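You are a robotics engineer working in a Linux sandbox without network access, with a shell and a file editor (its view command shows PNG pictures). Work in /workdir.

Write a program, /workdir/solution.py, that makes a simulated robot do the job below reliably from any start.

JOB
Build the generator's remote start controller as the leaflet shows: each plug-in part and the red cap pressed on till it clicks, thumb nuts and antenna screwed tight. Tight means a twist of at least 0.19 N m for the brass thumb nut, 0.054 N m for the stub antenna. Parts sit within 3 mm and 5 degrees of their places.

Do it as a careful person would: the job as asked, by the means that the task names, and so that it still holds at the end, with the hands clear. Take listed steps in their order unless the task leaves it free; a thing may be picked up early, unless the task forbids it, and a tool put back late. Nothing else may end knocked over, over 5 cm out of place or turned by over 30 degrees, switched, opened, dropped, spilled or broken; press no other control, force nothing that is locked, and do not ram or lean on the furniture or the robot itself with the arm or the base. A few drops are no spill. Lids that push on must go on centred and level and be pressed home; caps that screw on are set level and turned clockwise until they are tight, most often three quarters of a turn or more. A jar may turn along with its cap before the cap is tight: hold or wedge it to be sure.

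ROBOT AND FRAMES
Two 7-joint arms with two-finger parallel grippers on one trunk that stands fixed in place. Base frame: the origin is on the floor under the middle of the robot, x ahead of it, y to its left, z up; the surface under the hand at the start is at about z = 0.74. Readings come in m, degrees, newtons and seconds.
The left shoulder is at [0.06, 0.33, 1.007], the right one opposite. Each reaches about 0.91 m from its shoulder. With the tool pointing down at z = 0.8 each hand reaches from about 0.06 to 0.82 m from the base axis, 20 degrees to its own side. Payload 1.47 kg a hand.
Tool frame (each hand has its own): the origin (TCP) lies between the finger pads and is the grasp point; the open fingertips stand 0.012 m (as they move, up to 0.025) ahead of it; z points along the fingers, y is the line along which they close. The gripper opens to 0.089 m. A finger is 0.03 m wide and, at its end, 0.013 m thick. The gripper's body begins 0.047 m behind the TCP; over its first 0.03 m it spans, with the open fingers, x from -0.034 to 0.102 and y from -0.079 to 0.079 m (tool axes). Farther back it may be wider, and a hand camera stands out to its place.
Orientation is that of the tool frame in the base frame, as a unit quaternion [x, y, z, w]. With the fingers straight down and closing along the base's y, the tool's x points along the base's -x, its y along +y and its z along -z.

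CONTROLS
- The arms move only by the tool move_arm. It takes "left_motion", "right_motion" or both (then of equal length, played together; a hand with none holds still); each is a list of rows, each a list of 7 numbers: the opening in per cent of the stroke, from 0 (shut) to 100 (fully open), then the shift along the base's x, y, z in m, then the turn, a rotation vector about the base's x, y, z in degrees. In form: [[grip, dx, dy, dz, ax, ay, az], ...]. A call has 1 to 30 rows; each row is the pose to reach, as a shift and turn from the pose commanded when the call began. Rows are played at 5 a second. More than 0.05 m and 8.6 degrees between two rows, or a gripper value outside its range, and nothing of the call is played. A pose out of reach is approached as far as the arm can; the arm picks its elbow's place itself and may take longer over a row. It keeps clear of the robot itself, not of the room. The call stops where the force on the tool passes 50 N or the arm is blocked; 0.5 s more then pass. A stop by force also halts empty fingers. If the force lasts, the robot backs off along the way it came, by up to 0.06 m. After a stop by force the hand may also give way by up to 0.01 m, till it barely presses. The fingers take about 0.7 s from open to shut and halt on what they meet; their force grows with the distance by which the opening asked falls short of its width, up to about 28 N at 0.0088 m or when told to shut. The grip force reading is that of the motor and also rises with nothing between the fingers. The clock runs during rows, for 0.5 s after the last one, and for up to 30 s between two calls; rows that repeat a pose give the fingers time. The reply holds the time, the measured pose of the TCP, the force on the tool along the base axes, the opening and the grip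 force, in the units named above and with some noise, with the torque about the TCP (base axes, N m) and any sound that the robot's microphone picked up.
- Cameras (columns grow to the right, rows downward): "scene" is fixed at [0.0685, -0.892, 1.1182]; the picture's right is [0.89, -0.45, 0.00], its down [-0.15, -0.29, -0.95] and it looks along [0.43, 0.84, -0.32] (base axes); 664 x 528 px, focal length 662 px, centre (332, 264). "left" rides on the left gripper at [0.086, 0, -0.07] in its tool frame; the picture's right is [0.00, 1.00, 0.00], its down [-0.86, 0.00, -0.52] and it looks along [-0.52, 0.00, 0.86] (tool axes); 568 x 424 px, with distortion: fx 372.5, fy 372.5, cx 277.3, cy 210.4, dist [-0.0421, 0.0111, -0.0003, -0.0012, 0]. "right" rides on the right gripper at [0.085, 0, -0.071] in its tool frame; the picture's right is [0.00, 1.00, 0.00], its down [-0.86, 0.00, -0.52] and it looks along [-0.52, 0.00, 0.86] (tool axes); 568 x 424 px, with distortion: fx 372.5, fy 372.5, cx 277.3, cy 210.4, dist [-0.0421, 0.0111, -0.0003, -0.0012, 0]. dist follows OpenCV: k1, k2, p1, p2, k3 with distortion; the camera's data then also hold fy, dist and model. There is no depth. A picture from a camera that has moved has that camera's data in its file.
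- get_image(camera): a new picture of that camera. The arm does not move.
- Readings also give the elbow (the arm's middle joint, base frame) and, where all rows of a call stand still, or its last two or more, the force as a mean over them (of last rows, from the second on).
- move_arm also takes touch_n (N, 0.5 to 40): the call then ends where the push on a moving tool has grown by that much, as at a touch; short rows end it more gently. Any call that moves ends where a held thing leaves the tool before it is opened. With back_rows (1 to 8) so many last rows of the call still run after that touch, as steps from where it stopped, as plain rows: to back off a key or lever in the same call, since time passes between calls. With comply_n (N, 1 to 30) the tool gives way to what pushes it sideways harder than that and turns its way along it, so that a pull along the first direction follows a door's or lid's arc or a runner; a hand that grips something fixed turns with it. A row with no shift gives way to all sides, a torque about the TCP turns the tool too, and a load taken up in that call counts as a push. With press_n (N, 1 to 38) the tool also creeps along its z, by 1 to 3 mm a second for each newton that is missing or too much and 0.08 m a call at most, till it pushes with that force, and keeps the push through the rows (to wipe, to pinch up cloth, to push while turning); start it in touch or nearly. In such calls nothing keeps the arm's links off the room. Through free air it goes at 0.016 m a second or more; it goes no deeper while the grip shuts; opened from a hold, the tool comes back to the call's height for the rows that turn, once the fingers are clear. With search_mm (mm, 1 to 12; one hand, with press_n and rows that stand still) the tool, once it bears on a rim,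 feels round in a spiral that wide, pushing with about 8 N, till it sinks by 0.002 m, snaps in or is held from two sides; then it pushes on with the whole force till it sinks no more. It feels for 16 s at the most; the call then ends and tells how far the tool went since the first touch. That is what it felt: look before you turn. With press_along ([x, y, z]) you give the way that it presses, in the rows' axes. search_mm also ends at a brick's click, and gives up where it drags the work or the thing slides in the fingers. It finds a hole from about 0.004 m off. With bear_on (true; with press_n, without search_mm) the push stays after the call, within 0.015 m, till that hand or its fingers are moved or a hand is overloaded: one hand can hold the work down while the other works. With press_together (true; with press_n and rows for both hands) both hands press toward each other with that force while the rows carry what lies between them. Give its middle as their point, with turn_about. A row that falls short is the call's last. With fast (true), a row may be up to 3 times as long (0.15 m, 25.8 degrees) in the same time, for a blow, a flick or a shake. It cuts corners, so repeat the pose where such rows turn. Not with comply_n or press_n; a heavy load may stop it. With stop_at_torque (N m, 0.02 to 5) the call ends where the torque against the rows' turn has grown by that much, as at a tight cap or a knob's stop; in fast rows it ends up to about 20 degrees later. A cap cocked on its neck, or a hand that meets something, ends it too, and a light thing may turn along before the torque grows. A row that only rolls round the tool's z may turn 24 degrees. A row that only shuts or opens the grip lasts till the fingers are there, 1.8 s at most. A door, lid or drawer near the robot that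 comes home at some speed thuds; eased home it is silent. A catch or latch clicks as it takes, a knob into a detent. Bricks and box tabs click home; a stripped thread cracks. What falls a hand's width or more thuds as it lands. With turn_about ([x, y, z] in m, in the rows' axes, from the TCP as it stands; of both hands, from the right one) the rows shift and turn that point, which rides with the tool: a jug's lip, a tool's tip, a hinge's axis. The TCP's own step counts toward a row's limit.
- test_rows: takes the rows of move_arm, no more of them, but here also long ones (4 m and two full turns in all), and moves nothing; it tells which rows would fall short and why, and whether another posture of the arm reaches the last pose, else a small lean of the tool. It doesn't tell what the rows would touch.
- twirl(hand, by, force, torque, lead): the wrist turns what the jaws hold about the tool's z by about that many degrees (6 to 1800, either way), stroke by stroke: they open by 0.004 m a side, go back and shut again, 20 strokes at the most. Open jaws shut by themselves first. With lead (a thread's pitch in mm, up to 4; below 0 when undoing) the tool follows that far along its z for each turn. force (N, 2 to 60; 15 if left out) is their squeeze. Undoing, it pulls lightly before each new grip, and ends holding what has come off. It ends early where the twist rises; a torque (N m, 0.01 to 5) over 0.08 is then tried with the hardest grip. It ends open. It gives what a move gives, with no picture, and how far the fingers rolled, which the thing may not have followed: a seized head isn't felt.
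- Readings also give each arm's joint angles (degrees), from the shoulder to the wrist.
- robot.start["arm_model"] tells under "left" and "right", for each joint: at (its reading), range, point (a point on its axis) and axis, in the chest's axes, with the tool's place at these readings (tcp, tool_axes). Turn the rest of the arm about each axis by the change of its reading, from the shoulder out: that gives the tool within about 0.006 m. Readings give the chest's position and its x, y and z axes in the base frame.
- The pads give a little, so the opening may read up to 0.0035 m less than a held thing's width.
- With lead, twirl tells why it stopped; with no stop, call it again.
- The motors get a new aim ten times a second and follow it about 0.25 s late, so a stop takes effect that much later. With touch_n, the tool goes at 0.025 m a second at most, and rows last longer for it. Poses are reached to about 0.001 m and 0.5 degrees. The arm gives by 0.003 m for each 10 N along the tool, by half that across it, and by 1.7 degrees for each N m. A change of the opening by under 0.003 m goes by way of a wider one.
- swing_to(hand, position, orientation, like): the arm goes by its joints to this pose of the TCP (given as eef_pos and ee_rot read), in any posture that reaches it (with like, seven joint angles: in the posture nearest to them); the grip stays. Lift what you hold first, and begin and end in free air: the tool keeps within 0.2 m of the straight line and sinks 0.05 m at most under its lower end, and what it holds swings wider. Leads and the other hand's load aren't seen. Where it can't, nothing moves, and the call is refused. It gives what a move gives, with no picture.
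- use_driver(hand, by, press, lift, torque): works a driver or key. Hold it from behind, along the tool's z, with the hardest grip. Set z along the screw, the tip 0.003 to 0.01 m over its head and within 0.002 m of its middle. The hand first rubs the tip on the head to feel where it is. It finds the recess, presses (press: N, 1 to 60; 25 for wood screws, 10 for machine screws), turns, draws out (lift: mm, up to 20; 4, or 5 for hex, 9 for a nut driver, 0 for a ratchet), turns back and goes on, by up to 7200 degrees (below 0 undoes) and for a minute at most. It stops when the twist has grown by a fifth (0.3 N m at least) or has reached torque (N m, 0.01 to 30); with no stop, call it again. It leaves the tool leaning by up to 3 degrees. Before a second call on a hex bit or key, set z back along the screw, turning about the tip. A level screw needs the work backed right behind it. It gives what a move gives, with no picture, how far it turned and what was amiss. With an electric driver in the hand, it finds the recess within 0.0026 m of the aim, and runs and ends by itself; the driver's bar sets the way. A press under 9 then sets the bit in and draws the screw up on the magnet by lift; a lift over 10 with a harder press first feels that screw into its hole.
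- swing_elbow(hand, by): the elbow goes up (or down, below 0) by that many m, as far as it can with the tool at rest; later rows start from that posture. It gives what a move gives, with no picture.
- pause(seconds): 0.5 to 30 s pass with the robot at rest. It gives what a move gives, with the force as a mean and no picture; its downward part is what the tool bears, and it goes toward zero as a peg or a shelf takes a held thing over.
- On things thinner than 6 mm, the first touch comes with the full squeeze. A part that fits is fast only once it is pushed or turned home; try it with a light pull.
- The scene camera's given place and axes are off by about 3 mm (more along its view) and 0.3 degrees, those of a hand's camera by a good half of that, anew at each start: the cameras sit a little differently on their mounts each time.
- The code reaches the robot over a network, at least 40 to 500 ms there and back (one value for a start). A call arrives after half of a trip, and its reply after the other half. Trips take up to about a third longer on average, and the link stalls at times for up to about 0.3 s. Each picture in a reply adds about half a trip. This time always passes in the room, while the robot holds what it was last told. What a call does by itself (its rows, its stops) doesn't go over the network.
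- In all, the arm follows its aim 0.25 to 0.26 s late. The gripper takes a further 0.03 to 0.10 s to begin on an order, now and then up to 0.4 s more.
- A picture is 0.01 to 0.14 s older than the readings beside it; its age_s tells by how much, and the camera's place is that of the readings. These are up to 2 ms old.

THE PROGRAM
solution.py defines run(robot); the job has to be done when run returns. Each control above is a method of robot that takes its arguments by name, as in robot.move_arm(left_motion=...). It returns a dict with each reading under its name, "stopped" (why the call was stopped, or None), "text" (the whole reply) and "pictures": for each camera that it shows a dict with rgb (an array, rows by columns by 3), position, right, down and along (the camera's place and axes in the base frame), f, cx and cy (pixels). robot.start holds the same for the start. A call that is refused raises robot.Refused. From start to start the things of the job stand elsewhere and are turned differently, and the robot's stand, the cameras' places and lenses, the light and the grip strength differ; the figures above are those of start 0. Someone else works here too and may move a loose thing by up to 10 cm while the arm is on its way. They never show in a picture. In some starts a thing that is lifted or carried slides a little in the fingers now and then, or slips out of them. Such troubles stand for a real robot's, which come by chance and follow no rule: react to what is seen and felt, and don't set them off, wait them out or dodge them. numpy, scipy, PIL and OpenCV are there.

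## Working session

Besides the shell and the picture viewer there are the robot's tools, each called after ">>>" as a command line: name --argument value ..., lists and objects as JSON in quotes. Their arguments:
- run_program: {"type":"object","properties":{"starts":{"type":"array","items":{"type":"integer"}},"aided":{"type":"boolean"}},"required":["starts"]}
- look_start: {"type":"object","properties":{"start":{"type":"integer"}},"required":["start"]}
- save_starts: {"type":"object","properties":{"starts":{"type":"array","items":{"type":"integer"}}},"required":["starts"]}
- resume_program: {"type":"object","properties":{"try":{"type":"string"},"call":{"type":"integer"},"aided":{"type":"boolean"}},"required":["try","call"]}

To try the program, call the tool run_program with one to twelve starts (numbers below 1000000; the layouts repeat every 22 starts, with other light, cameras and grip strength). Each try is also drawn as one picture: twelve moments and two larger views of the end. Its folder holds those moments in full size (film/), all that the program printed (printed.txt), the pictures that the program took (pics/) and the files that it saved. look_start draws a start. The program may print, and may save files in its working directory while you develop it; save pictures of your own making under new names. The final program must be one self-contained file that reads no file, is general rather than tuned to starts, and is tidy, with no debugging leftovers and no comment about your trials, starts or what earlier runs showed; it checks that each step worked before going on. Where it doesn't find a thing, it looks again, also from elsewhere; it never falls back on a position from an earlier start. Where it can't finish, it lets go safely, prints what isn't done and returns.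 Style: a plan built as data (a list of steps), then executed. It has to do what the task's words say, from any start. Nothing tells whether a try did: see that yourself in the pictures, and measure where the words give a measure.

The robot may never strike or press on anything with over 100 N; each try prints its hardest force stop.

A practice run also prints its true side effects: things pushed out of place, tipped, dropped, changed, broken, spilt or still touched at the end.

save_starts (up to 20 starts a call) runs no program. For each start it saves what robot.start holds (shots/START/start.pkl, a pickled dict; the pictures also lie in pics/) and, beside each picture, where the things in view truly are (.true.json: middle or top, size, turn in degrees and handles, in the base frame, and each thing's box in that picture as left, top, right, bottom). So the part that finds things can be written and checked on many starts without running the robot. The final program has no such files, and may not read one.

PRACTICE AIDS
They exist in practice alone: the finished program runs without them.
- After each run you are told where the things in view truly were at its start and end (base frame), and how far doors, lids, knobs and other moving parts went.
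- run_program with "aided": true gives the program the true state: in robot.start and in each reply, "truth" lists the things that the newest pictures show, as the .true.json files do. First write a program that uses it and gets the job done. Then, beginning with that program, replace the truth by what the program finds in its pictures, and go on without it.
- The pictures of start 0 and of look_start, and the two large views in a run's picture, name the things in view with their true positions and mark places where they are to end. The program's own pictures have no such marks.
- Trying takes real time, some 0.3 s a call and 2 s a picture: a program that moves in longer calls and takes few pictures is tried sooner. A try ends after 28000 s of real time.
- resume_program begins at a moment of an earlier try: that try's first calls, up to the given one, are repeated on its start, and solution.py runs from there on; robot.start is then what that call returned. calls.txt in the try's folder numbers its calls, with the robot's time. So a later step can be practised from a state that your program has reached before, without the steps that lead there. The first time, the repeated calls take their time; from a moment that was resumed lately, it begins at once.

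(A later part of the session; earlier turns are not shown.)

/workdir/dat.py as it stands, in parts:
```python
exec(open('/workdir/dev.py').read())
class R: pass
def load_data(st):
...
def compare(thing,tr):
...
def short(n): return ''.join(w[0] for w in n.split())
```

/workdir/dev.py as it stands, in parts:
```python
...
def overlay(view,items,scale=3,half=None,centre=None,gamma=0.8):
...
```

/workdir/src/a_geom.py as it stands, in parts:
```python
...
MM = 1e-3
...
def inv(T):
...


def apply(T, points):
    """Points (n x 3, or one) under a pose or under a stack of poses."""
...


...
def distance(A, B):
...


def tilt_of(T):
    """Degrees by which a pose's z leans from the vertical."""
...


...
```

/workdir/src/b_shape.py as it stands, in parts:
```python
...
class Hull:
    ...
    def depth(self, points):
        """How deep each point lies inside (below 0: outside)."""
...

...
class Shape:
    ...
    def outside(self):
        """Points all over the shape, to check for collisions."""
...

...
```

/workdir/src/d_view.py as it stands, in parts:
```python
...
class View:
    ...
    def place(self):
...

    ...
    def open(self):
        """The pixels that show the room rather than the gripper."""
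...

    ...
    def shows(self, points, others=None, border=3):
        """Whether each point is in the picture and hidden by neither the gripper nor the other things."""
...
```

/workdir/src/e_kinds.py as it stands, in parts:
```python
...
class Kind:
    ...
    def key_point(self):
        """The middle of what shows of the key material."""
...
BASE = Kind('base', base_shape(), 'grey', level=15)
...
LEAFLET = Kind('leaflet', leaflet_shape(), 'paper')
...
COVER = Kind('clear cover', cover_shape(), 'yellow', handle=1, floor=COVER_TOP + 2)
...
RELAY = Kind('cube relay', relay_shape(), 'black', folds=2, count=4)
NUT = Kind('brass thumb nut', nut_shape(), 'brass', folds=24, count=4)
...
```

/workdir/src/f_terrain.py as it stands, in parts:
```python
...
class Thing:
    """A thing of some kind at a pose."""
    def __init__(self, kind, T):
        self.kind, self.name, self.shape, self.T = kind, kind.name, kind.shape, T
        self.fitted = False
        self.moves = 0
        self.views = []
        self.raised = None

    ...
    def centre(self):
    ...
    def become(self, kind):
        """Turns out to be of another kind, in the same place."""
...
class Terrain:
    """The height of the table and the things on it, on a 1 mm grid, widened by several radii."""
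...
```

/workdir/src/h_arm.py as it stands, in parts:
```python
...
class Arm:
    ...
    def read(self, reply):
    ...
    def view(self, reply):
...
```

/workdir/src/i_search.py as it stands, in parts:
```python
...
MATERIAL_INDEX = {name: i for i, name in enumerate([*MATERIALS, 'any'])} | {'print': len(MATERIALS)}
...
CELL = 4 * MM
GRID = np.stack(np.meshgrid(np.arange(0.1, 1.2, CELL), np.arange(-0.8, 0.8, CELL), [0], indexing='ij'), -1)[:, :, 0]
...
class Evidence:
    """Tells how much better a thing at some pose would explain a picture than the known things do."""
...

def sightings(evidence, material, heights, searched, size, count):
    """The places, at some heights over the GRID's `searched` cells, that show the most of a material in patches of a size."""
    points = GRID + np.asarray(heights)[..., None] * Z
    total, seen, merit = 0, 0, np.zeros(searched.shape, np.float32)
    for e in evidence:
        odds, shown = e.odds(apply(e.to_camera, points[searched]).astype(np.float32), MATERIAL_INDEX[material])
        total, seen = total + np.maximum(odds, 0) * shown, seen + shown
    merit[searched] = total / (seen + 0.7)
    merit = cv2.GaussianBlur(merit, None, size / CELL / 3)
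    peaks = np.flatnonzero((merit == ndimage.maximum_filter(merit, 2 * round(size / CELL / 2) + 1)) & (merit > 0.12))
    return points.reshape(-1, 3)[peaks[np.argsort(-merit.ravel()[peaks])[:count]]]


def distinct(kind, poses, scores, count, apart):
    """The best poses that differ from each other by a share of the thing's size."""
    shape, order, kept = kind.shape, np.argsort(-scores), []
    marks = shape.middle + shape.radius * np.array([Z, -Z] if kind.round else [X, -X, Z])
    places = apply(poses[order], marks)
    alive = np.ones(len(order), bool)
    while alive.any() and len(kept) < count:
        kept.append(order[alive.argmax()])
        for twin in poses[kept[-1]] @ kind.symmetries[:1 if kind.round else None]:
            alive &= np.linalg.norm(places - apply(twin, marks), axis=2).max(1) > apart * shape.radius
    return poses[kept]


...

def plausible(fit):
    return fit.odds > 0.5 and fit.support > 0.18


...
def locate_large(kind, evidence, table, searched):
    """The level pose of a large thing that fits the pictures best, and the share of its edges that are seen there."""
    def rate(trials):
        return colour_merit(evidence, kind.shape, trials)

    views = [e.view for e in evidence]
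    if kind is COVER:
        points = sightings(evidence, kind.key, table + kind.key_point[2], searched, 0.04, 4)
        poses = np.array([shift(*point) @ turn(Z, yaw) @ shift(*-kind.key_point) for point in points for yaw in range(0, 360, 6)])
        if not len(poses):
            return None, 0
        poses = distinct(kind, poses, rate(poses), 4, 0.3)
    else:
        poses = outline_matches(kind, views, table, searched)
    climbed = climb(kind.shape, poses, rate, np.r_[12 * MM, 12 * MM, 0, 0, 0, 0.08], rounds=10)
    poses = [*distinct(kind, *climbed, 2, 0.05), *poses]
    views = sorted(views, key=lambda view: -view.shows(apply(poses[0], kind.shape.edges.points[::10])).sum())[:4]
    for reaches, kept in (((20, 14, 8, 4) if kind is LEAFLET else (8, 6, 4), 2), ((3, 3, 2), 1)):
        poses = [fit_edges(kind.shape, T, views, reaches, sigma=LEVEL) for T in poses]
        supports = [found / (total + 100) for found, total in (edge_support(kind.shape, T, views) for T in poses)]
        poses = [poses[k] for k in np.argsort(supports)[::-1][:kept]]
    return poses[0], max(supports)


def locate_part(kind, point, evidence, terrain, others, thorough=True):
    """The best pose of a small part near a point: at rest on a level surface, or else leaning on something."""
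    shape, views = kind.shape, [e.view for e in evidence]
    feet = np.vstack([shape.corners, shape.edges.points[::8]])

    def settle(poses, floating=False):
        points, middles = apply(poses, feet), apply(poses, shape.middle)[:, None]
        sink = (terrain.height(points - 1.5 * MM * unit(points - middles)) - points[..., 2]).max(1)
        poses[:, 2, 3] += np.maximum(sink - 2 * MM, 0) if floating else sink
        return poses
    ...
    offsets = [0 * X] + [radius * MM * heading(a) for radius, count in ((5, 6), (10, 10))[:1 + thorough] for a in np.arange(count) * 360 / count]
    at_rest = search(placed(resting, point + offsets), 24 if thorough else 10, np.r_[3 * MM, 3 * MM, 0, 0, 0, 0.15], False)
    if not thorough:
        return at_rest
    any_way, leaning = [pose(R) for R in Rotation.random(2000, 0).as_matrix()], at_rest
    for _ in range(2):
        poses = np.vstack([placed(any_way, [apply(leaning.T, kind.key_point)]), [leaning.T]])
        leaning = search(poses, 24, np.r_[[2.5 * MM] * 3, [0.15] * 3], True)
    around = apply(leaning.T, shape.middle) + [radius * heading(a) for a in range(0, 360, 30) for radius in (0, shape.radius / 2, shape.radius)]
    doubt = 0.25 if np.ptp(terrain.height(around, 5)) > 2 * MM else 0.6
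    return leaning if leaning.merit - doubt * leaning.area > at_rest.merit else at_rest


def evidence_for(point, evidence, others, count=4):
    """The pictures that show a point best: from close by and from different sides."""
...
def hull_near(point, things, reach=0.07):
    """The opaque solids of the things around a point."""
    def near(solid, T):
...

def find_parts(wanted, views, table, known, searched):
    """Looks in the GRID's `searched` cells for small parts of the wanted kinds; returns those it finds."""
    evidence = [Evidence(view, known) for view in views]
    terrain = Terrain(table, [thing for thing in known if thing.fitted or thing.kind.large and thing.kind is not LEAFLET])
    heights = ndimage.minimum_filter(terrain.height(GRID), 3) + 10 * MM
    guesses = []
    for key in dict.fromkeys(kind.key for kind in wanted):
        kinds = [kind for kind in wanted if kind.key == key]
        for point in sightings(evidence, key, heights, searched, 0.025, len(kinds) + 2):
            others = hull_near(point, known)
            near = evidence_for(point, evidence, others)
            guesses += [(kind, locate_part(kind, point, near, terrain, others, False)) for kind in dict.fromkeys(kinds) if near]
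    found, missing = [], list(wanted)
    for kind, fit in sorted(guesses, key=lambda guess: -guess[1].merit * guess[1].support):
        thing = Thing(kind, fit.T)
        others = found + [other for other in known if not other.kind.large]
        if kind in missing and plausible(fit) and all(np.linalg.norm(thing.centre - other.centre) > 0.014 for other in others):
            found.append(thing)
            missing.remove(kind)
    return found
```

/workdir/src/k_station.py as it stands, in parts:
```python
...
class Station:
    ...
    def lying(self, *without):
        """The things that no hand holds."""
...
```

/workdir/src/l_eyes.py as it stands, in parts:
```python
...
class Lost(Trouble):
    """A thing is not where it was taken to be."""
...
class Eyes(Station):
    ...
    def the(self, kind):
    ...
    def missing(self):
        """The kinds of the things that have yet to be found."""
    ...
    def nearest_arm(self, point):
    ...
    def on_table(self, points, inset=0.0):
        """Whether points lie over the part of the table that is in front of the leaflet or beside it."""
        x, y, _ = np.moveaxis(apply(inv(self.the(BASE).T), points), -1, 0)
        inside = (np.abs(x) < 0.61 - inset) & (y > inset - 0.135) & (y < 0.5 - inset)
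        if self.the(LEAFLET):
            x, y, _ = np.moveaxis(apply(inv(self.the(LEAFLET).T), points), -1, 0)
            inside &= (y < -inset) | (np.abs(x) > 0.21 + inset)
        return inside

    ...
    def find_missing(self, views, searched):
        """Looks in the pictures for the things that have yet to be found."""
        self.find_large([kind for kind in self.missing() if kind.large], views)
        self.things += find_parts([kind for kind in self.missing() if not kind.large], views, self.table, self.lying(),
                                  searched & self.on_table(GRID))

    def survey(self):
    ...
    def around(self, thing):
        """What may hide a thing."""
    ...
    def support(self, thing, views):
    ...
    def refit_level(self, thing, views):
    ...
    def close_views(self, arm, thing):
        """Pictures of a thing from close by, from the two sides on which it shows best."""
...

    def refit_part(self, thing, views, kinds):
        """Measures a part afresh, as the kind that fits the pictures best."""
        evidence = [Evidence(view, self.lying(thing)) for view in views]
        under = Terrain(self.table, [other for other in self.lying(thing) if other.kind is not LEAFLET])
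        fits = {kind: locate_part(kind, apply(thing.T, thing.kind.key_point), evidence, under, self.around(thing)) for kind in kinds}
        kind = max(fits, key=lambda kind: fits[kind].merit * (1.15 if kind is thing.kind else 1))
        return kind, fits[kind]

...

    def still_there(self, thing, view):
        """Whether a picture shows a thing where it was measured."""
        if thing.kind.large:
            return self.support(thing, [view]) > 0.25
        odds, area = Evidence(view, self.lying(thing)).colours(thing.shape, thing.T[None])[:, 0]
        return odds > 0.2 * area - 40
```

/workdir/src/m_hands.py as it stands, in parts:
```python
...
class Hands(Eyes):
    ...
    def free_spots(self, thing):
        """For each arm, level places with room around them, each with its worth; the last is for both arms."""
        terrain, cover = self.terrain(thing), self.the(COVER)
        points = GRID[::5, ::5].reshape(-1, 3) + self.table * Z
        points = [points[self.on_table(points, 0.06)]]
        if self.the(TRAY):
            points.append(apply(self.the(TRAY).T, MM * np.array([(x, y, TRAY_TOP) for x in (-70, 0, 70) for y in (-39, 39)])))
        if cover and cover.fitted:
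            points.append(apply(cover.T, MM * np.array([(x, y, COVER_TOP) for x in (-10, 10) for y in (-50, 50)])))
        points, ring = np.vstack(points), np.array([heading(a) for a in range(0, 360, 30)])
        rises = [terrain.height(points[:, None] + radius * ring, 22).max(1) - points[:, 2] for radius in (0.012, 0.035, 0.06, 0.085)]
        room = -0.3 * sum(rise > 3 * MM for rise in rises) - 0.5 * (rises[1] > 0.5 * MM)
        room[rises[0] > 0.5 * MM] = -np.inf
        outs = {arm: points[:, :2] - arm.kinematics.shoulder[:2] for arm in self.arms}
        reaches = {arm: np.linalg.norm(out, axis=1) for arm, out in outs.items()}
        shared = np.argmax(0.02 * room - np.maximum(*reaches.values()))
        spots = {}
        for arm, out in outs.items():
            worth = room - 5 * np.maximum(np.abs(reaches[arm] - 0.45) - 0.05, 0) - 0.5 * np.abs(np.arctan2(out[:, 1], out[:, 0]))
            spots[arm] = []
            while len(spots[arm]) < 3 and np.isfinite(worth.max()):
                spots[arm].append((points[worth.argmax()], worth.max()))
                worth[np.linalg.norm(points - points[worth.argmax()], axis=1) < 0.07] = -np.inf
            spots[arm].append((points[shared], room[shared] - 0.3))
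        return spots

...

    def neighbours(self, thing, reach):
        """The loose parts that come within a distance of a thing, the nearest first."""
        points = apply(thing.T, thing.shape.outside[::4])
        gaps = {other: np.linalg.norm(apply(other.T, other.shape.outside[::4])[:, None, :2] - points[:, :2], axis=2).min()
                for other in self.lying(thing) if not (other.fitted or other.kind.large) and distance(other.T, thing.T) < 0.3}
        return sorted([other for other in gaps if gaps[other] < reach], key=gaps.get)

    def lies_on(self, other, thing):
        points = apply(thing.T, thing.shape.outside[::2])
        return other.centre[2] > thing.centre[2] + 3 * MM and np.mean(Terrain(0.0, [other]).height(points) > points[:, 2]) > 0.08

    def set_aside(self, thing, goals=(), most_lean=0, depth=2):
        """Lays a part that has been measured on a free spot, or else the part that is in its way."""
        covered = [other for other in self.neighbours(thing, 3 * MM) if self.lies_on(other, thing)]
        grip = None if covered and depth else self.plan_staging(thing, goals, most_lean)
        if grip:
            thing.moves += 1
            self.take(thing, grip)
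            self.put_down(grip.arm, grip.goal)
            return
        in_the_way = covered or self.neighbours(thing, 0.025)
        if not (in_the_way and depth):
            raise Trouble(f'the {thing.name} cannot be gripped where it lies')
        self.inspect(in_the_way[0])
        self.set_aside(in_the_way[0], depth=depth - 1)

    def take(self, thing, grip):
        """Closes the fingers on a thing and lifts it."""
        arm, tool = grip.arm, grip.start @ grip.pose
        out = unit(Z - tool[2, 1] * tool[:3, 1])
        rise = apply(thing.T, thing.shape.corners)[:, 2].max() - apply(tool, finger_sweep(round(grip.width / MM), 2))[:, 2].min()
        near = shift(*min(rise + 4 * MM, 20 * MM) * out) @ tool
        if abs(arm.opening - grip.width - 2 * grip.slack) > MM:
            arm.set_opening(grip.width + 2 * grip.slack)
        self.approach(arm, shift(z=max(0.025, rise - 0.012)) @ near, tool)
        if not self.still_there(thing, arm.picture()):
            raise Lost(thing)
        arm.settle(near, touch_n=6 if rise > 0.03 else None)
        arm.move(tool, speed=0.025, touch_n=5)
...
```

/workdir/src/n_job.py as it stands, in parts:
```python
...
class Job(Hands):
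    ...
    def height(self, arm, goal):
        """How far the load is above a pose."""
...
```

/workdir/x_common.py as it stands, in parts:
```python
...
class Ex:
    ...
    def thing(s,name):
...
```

View /workdir/v/a.jpg

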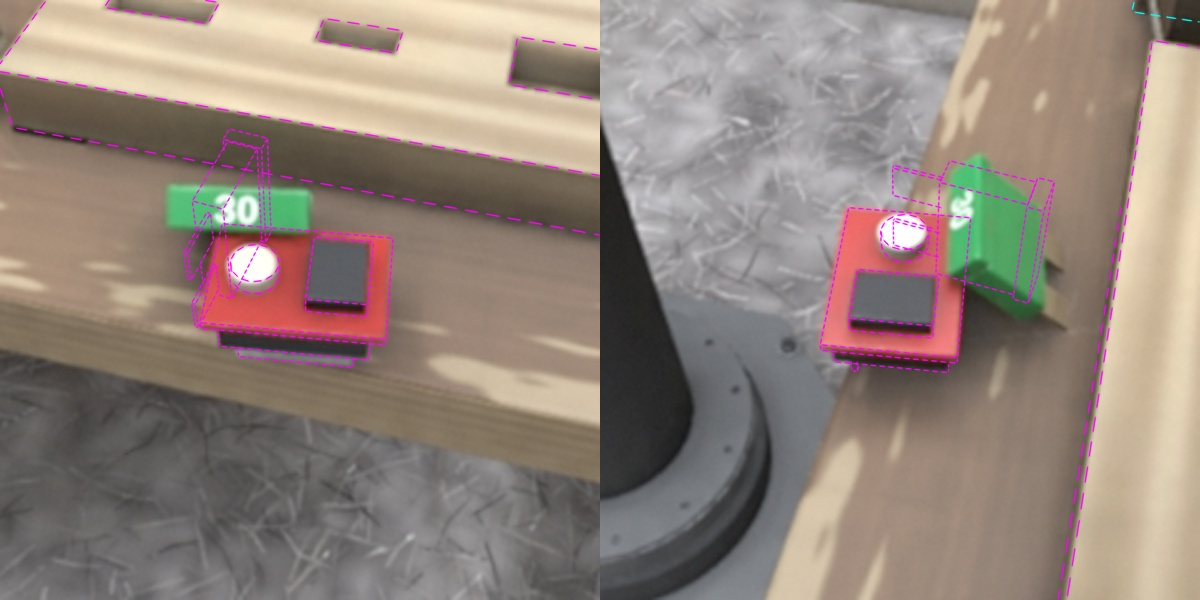

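```bash
cd /workdir; python3 - <<'E'
def sub(f,a,b):
    s=open(f).read(); assert s.count(a)==1,(f,a,s.count(a)); open(f,'w').write(s.replace(a,b))
f='src/i_search.py'
sub(f,"def locate_part(kind, point, evidence, terrain, others, thorough=True):\n    \"\"\"The best pose of a small part near a point: at rest on a level surface, or else leaning on something.\"\"\"",
"def locate_part(kind, point, evidence, terrain, others, thorough=True):\n    \"\"\"The best pose of a small part near a point: at rest on the terrain, or else leaning on it or on the `others`.\"\"\"")
s=open(f).read(); i=s.index("    around = apply(leaning.T"); j=s.index("    return leaning if")
s=s[:i]+"    props = others.depth(apply(leaning.T, feet)) > -3 * MM\n    doubt = 0.25 if props.any() else 0.7\n"+s[j:]
open(f,'w').write(s)
f='src/l_eyes.py'
sub(f,"(y > inset - 0.135)","(y > inset - 0.155)")
sub('src/m_hands.py',"self.on_table(points, 0.06)","self.on_table(points, 0.075)")
s=open(f).read(); i=s.index("    def refit_part"); j=s.index("    def still_there")
s=s[:i]+'''    def neighbours(self, thing, reach):
        """The loose parts that come within a distance of a thing, the nearest first."""
        points = apply(thing.T, thing.shape.outside[::4])
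        gaps = {other: np.linalg.norm(apply(other.T, other.shape.outside[::4])[:, None, :2] - points[:, :2], axis=2).min()
                for other in self.lying(thing) if not (other.fitted or other.kind.large) and distance(other.T, thing.T) < 0.3}
        return sorted([other for other in gaps if gaps[other] < reach], key=gaps.get)

    def refit_part(self, thing, views):
        """Measures a part afresh, and makes sure of what it is; tells whether the pictures show it."""
        evidence = [Evidence(view, self.lying(thing)) for view in views]
        under = Terrain(self.table, [other for other in self.lying() if other.fitted or other.kind.large and other.kind is not LEAFLET])
        alike = {other.kind: other for other in self.things if other.kind.key == thing.kind.key and not (other.sure or other.kind.large)}
        fits = {kind: locate_part(kind, apply(thing.T, thing.kind.key_point), evidence, under, self.around(thing))
                for kind in [thing.kind] + [kind for kind in alike if not (kind is thing.kind or thing.sure)]}
        kind = max(fits, key=lambda kind: fits[kind].merit * fits[kind].support)
        if not plausible(fits[kind]):
            return False
        if kind is not thing.kind:
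            alike[kind].become(thing.kind)
            thing.become(kind)
        thing.T, thing.sure = fits[kind].T, fits[kind].support > 0.45
        return True

    def inspect(self, thing):
        """Measures a thing from close by, along with the parts next to it."""
        views = thing.views = self.close_views(self.nearest_arm(thing.centre), thing)
        if thing.kind.large:
            self.refit_level(thing, views)
            if self.support(thing, views) < 0.3:
                raise Lost(thing)
            return
        for other in self.neighbours(thing, 0.025):
            if not other.sure and all(view.shows(other.centre[None], None, 30)[0] for view in views):
                self.refit_part(other, views)
        if not self.refit_part(thing, views):
            raise Lost(thing)

'''+s[j:]
open(f,'w').write(s)
f='src/m_hands.py'; s=open(f).read(); i=s.index("    def neighbours"); j=s.index("    def lies_on"); open(f,'w').write(s[:i]+s[j:])
sub('src/f_terrain.py',"self.fitted = False","self.fitted = self.sure = False")
E
cat > t13.py <<'E'
exec(open('dat.py').read().replace("exec(open('/workdir/dev.py').read())","exec(open('/workdir/dev.py').read())"))
from multiprocessing import Pool
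_pl=plausible
def one(st):
    S,V,D=load_data(st); t0=time.process_time()
    tr={}
    for n,ts in D['truths']:
        if n<=D['pics'][D['npics']-1][0]:
            for t in ts: tr[t['name'],tuple(t['centre'])]=t
    tr=list(tr.values()); old=[t for t in S.things if not t.kind.large]
    S.things=[t for t in S.things if t.kind.large]
    G=[]; _lp=locate_part
    def lp(kind,*a):
        f=_lp(kind,*a); G.append((kind,f)); return f
    globals()['locate_part']=lp
    S.find_missing(V[:23],True)
    globals()['locate_part']=_lp
    o=f'{st} cpu {time.process_time()-t0:.0f} missing {[k.name for k in S.missing()]}\n  ok:'
    F={id(f.T):f for k,f in G}; bad=''
    for t in S.things:
        if t.kind.large: continue
        f=F[id(t.T)]; c=compare(t,tr); d=np.linalg.norm(c[0]) if c else 99
        if t.kind is NUT: d=min(np.linalg.norm(x.centre-t.centre) for x in old if x.kind is NUT)*1e3
        s=f' {short(t.name)} {f.support:.2f}/{f.odds:.1f}'
        if d>12: bad+=s+f' d{d:.0f}'
        elif f.support<0.42 or f.odds<1.5: o+=s
    rest=[(k,f) for k,f in G if all(np.linalg.norm(apply(f.T,k.shape.middle)-t.centre)>0.035 for t in S.things if not t.kind.large)]
    o+='\n  BAD:'+bad+' | false:'+''.join(f' {short(k.name)} {f.support:.2f}/{f.odds:.1f}' for k,f in rest if f.support>0.15 and f.odds>0.2)
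    print(o,flush=True)
with Pool(2) as p: out=p.map(one,[int(a) for a in sys.argv[1:]],1)
E
time python3 t13.py 110 111 112 113 114 115 116
```

```text
111 cpu 24 missing ['green blade fuse']
  ok: rtm 0.47/1.0 cr 0.62/1.1 btn 0.37/3.3
  BAD: | false:
110 cpu 26 missing ['cube relay']
  ok:
  BAD: | false:
112 cpu 22 missing ['cube relay']
  ok: rbf 0.41/2.9 otb 0.39/3.0 gtb 0.25/2.7
  BAD: | false: sa 0.20/1.8
113 cpu 24 missing ['cube relay']
  ok: otb 0.37/3.8 gtb 0.33/2.9
  BAD: gbf 0.23/2.6 d14 | false:
114 cpu 20 missing ['cube relay']
  ok: gtb 0.41/2.0 cr 0.65/1.2 bwm 0.38/2.2 rbf 0.21/1.1
  BAD: | false:
115 cpu 24 missing []
  ok: gtb 0.38/2.9 bbf 0.32/2.7
  BAD: | false:
116 cpu 22 missing ['blue wireless module', 'cube relay']
  ok:
  BAD: | false: cr 0.15/0.4
real	1m37.262s
user	2m51.210s
sys	0m4.556s
```

```bash
cd /workdir; cat > t14.py <<'E'
exec(open('dat.py').read())
for st in map(int,sys.argv[1:]):
    S,V,D=load_data(st); old=[t for t in S.things if not t.kind.large]
    S.things=[t for t in S.things if t.kind.large]; known=S.things
    ev=[Evidence(v,known) for v in V[:23]]
    terrain=Terrain(0.74,[t for t in known if t.kind is not LEAFLET]); heights=ndimage.minimum_filter(terrain.height(GRID),3)+10*MM
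    B=inv(S.the(BASE).T)
    for key in('black','blue'):
        o=[]
        for p in sightings(ev,key,heights,S.on_table(GRID),0.025,14 if key=='black' else 5):
            t=min(old,key=lambda t:np.linalg.norm(t.centre-p)); d=np.linalg.norm((t.centre-p)[:2])*1e3
            o.append(f'{short(t.name)}{d:.0f}' if d<35 else str((apply(B,p)[:2]*1e3).round().astype(int)))
        print(st,key,*o)
    print([(short(t.name),(apply(B,t.centre)*1e3).round().astype(int).tolist(),round(float(tilt_of(t.T)))) for t in old if t.kind.key in('black','blue')])
E
python3 t14.py 110 112 116
```

```text
110 black cr6 cr11 [ 571 -115] bwm3 sa3 cr6 [ 443 -144] bbf17 bbf25 [ 399 -144] [  31 -146] [-412  491] [ 45 326] [602 165]
110 blue bbf8 bwm4 ybf15
[('cr', [200, 229, 20], 0), ('cr', [443, 155, 20], 0), ('bbf', [459, -24, 4], 87), ('bwm', [494, -88, 11], 0), ('sa', [-372, 173, 61], 0), ('cr', [488, 10, 20], 0), ('cr', [-9, 122, 14], 90)]
112 black cr3 cr4 cr10 [546 -30] sa3 [ 36 317] rtm7 [-40 321] gbf26 cr4 [  8 253] [-415  491] [ 558 -126] [-52 253]
112 blue bwm3 bbf6 gbf11
[('cr', [430, 167, 11], 90), ('bbf', [521, 91, 4], 87), ('cr', [303, 232, 20], 0), ('cr', [342, 176, 20], 0), ('bwm', [197, 171, 10], 0), ('cr', [490, 21, 20], 0), ('sa', [-424, 173, 61], 0)]
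116 black cr9 [21 98] cr2 cr6 bwm8 sa2 [ 288 -147] [-414  491] [ 33 326] [ -40 -146] [  5 326] [-47 234] [-71 326] [605 136]
116 blue bbf8 [548 -28] [432 -87] [432 -59] bwm9
[('cr', [249, -125, 20], 0), ('cr', [296, 152, 20], 0), ('bbf', [123, -138, 4], 87), ('cr', [103, 121, 11], 90), ('sa', [-375, 181, 61], 0), ('bwm', [200, 57, 12], 78)]
```

```bash
cd /workdir; python3 - <<'E'
def sub(f,a,b):
    s=open(f).read(); assert s.count(a)==1,(f,a,s.count(a)); open(f,'w').write(s.replace(a,b))
f='src/i_search.py'
sub(f,"def find_parts(wanted, views, table, known, searched):","def find_parts(wanted, views, table, known, searched, thorough):")
sub(f,"0.025, len(kinds) + 2):","0.025, len(kinds) + (1 if thorough else 4)):")
sub(f,"near = evidence_for(point, evidence, others)","near = evidence_for(point, evidence, others, 3 if thorough else 4)")
sub(f,"terrain, others, False)) for","terrain, others, thorough)) for")
sub(f,"if kind in missing and plausible(fit) and all(","if kind in missing and plausible(fit, 0.25 if thorough else 0.35) and all(")
sub(f,"def plausible(fit):\n    return fit.odds > 0.5 and fit.support > 0.18","def plausible(fit, support=0.25):\n    return fit.odds > 0.5 and fit.support > support")
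f='src/l_eyes.py'
sub(f,"""        self.things += find_parts([kind for kind in self.missing() if not kind.large], views, self.table, self.lying(),
                                  searched & self.on_table(GRID))
""","""        for thorough in (False, False, True):
            wanted = [kind for kind in self.missing() if not kind.large]
            if wanted:
                self.things += find_parts(wanted, views, self.table, self.lying(), searched & self.on_table(GRID), thorough)
""")
E
time python3 t13.py 110 111 112 113 114 115 116
```

```text
111 cpu 38 missing []
  ok: rtm 0.47/1.0 cr 0.62/1.1 btn 0.37/3.3 gbf 0.40/3.1
  BAD: | false: rtm 0.16/0.3 cr 0.21/0.5 sa 0.25/2.2
110 cpu 40 missing ['cube relay']
  ok:
  BAD: | false:
112 cpu 51 missing []
  ok: rbf 0.41/2.9 otb 0.39/3.0
  BAD: | false: sa 0.20/1.8 sa 0.20/1.8
113 cpu 75 missing []
  ok: otb 0.37/3.8 gtb 0.35/3.0
  BAD: | false:
114 cpu 76 missing ['cube relay']
  ok: gtb 0.41/2.0 cr 0.65/1.2 bwm 0.38/2.2
  BAD: | false:
115 cpu 89 missing []
  ok: gtb 0.38/2.9
  BAD: | false:
116 cpu 77 missing ['cube relay']
  ok:
  BAD: | false: cr 0.16/0.3 sa 0.27/0.9 cr 0.16/0.3
real	4m17.701s
user	7m37.897s
sys	0m7.758s
```

```bash
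cd /workdir; cat > t15.py <<'E'
exec(open('dat.py').read())
rows=[]
for st,p in ((110,(-9,122,14)),(114,None),(116,(21,98,25))):
    S,V,D=load_data(st); B=S.the(BASE).T
    if p is None:
        for t in S.things:
            if t.kind is RELAY: print((apply(inv(B),t.centre)*1e3).round(),tilt_of(t.T))
        p=apply(inv(B),min([t for t in S.things if t.kind is RELAY],key=lambda t:np.linalg.norm(t.centre-B[:3,3])).centre)*1e3
    P=apply(B,np.array(p)*MM); known=[t for t in S.things if t.kind.large]
    ev=[Evidence(v,known) for v in V[:23]]; others=hull_near(P,known); near=evidence_for(P,ev,others)
    f=locate_part(RELAY,P,near[:3],Terrain(0.74,[t for t in known if t.kind is not LEAFLET]),others,True)
    print(st,f.support,f.odds,tilt_of(f.T),[t for n,tr in D['truths'][:23] for t in tr if np.linalg.norm(np.array(t['centre'])-P)<0.03][:1])
    rows.append(np.hstack([overlay(e.view,[(RELAY.shape,f.T)],3,45,P) for e in (near*2)[:4]]))
cv2.imwrite('v/a.jpg',np.vstack(rows))
E
python3 t15.py
```

```text
110 0.4730681 2.5460818 90.00401480972708 [{'name': 'cube relay', 'centre': [0.615, 0.06, 0.754], 'size': [0.022, 0.028, 0.04], 'yaw': 87.0, 'tilt': 90, 'foot_top_z': [0.74, 0.768]}]
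[221. 273.  20.] 0.004301164615879932
[259. 208.  20.] 0.0034008872680256425
[490.  76.  20.] 0.006204080366077981
[486. -56.  20.] 0.0070986370518218486
114 0.6055663 2.7373736 8.537736462515939e-07 [{'name': 'cube relay', 'centre': [0.705, -0.258, 0.76], 'size': [0.022, 0.028, 0.04], 'yaw': -153.0, 'tilt': 0, 'foot_top_z': [0.74, 0.78]}]
116 0.6716262 2.3755755 0.02974944969792613 [{'name': 'cube relay', 'centre': [0.642, -0.12, 0.772], 'size': [0.022, 0.028, 0.04], 'yaw': -15.0, 'tilt': 0, 'foot_top_z': [0.752, 0.792]}]
```

View /workdir/v/a.jpg

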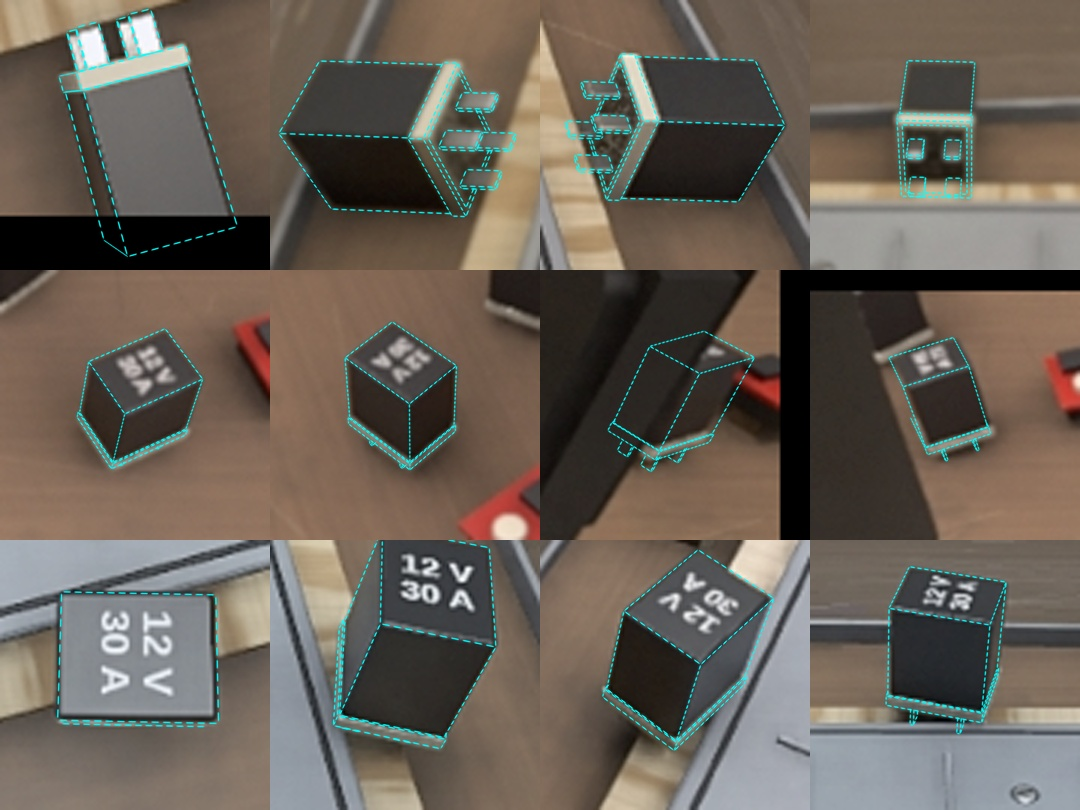

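```bash
cd /workdir; python3 - <<'E'
def sub(f,a,b):
    s=open(f).read(); assert s.count(a)==1,(f,a,s.count(a)); open(f,'w').write(s.replace(a,b))
f='src/i_search.py'; s=open(f).read()
i=s.index("def sightings"); j=s.index("def distinct")
s=s[:i]+'''def sightings(evidence, material, heights, searched, size, count):
    """The places over the GRID's `searched` cells, at one of some heights, that show a material in patches of a size."""
    points = np.array([GRID + np.asarray(height)[..., None] * Z for height in heights])
    wider, merits = ndimage.binary_dilation(searched, iterations=8), np.zeros(points.shape[:3], np.float32)
    for layer, merit in zip(points, merits):
        total = seen = 0
        for e in evidence:
            odds, shown = e.odds(apply(e.to_camera, layer[wider]).astype(np.float32), MATERIAL_INDEX[material])
            total, seen = total + np.maximum(odds, 0) * shown, seen + shown
        merit[wider] = total / (seen + 0.7)
        merit[:] = searched * (cv2.GaussianBlur(merit, None, size / CELL / 3) - 0.8 * cv2.GaussianBlur(merit, None, size / CELL))
    reach = 2 * round(size / CELL / 2) + 1
    peaks = np.flatnonzero((merits == ndimage.maximum_filter(merits, (2 * len(points), reach, reach))) & (merits > 0.08))
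    return points.reshape(-1, 3)[peaks[np.argsort(-merits.ravel()[peaks])[:count]]]


'''+s[j:]
s=s.replace("table + kind.key_point[2], searched","[table + kind.key_point[2]], searched")
i=s.index("def find_parts")
s=s[:i]+'''def best_guesses(guesses, wanted, known, support):
    """The things of the wanted kinds that the best of some fits stand for, no two in one place."""
    found, missing = [], list(wanted)
    for kind, fit in sorted(guesses, key=lambda guess: -guess[1].merit * guess[1].support):
        thing = Thing(kind, fit.T)
        others = found + [other for other in known if not other.kind.large]
        if kind in missing and plausible(fit, support) and all(np.linalg.norm(thing.centre - other.centre) > 0.014 for other in others):
            found.append(thing)
            missing.remove(kind)
    return found


def find_parts(wanted, views, table, known, searched):
    """Looks in the GRID's `searched` cells for small parts of the wanted kinds; returns those it finds."""
    evidence, found = [Evidence(view, known) for view in views], []
    terrain = firm_ground(table, known)
    ground = ndimage.minimum_filter(terrain.height(GRID), 3)
    for key in dict.fromkeys(kind.key for kind in wanted):
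        kinds, guesses = [kind for kind in wanted if kind.key == key], []
        for point in sightings(evidence, key, [ground + rise * MM for rise in (7, 17, 27)], searched, 0.025, len(kinds) + 6):
            others = hull_near(point, known + found)
            near = evidence_for(point, evidence, others)
            for thorough in (False, True) if near else ():
                fits = [(kind, locate_part(kind, point, near, terrain, others, thorough)) for kind in dict.fromkeys(kinds)]
                guesses += fits
                if any(plausible(fit, 0.45) for _, fit in fits) or all(fit.odds < 0.3 for _, fit in fits):
                    break
            if len(best_guesses(guesses, kinds, known + found, 0.38)) == len(kinds):
                break
        found += best_guesses(guesses, kinds, known + found, 0.28)
    return found
'''
s=s.replace('''def locate_part(''','''def firm_ground(table, things):
    """The terrain without the loose parts."""
    return Terrain(table, [thing for thing in things if thing.fitted or thing.kind.large and thing.kind is not LEAFLET])


def locate_part(''')
open(f,'w').write(s)
f='src/l_eyes.py'
sub(f,"""        for thorough in (False, False, True):
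            wanted = [kind for kind in self.missing() if not kind.large]
            if wanted:
                self.things += find_parts(wanted, views, self.table, self.lying(), searched & self.on_table(GRID), thorough)
""","""        for dark in (False, True):
            wanted = [kind for kind in self.missing() if not kind.large and (kind.key == 'black') == dark]
            if wanted:
                self.things += find_parts(wanted, views, self.table, self.lying(), searched & self.on_table(GRID))
""")
sub(f,"Terrain(self.table, [other for other in self.lying() if other.fitted or other.kind.large and other.kind is not LEAFLET])","firm_ground(self.table, self.lying())")
E
time python3 t13.py 110 111 112 113 114 115 116
```

```text
110 cpu 73 missing ['cube relay']
  ok:
  BAD: | false: cr 0.16/1.1 sa 0.22/1.1 cr 0.18/1.0 sa 0.22/1.0 cr 0.15/3.1 sa 0.21/3.6
111 cpu 82 missing []
  ok: gbf 0.37/2.9 rtm 0.47/1.0 cr 0.62/1.1
  BAD: | false: sa 0.22/2.7 sa 0.19/3.0
112 cpu 87 missing []
  ok: rbf 0.41/2.9 otb 0.39/3.0
  BAD: | false: sa 0.19/1.9 sa 0.19/1.9
113 cpu 139 missing []
  ok: gtb 0.33/2.9 otb 0.37/3.8
  BAD: | false:
114 cpu 128 missing []
  ok: gtb 0.41/2.0 cr 0.66/1.4 cr 0.65/1.3
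  BAD: | false: sa 0.15/1.5
115 cpu 79 missing []
  ok: gtb 0.38/3.0
  BAD: | false:
116 cpu 42 missing []
  ok:
  BAD: | false:
real	5m49.486s
user	10m31.439s
sys	0m25.094s
```

```bash
cd /workdir; cat > t14.py <<'E'
exec(open('dat.py').read())
S,V,D=load_data(110); B=S.the(BASE).T
known=[t for t in S.things if t.kind.key!='black']
ev=[Evidence(v,known) for v in V[:23]]
P=apply(B,np.array([-9,122,17])*MM)
print(S.on_table(P),[ (round(float(o[0]),1),bool(s[0])) for o,s in (e.odds(apply(e.to_camera,P[None]),np.array([MATERIAL_INDEX['black']])) for e in ev) if s[0]])
g=ndimage.minimum_filter(firm_ground(0.74,known).height(GRID),3)
print([(apply(inv(B),p)*1e3).round().astype(int).tolist() for p in sightings(ev,'black',[g+r*MM for r in(7,17,27)],S.on_table(GRID),0.025,20)])
print((inv(B)@S.the(LEAFLET).T)[:3,3],(inv(B)@S.the(COVER).T)[:3,3])
E
python3 t14.py
```

```text
True [(1.1, True), (4.0, True), (3.3, True), (2.9, True), (-1.7, True), (5.0, True), (2.0, True), (1.1, True), (-0.5, True), (2.6, True), (4.5, True), (3.4, True), (2.0, True), (-1.5, True), (4.4, True), (1.4, True), (2.5, True)]
[[201, 231, 17], [-10, 134, 17], [-370, 176, 25], [446, 160, 7], [495, -88, 7], [395, -152, 27], [439, -152, 17], [559, -151, 7], [607, -155, 7], [607, -15, 7], [35, -154, 7], [551, -27, 27], [610, 165, 17], [483, -8, 27], [435, -20, 7], [606, 69, 27], [-412, 495, 7], [41, 326, 7], [-365, -152, 17], [-409, -153, 27]]
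[0.002 0.347 0.   ] [-0.013  0.23   0.   ]
```

```bash
cd /workdir; python3 - <<'E'
def sub(f,a,b):
    s=open(f).read(); assert s.count(a)==1,(f,a,s.count(a)); open(f,'w').write(s.replace(a,b))
f='src/i_search.py'
sub(f,"merit[:] = searched * (cv2.GaussianBlur(merit, None, size / CELL / 3) - 0.8 * cv2.GaussianBlur(merit, None, size / CELL))","merit[:] = cv2.GaussianBlur(merit, None, size / CELL / 3) - 0.8 * cv2.GaussianBlur(merit, None, size / CELL)")
sub(f,"& (merits > 0.08))","& (merits > 0.08) & searched)")
sub(f,"iterations=8","iterations=14")
sub('src/l_eyes.py',"(np.abs(x) < 0.61 - inset)","(np.abs(x) < 0.6 - inset)")
E
python3 t14.py | tail -2
```

```text
[[201, 231, 17], [-10, 134, 17], [-370, 176, 25], [446, 160, 7], [495, -88, 7], [559, -151, 7], [551, -27, 27], [483, -8, 27], [435, -20, 7], [41, 326, 7], [-412, 495, 7], [-11, 250, 87], [-35, 325, 7], [-85, -155, 7], [375, -72, 37], [371, -32, 47], [427, -92, 17], [-126, 193, 7], [-135, 277, 7], [-139, 257, 17]]
[0.002 0.347 0.   ] [-0.013  0.23   0.   ]
```

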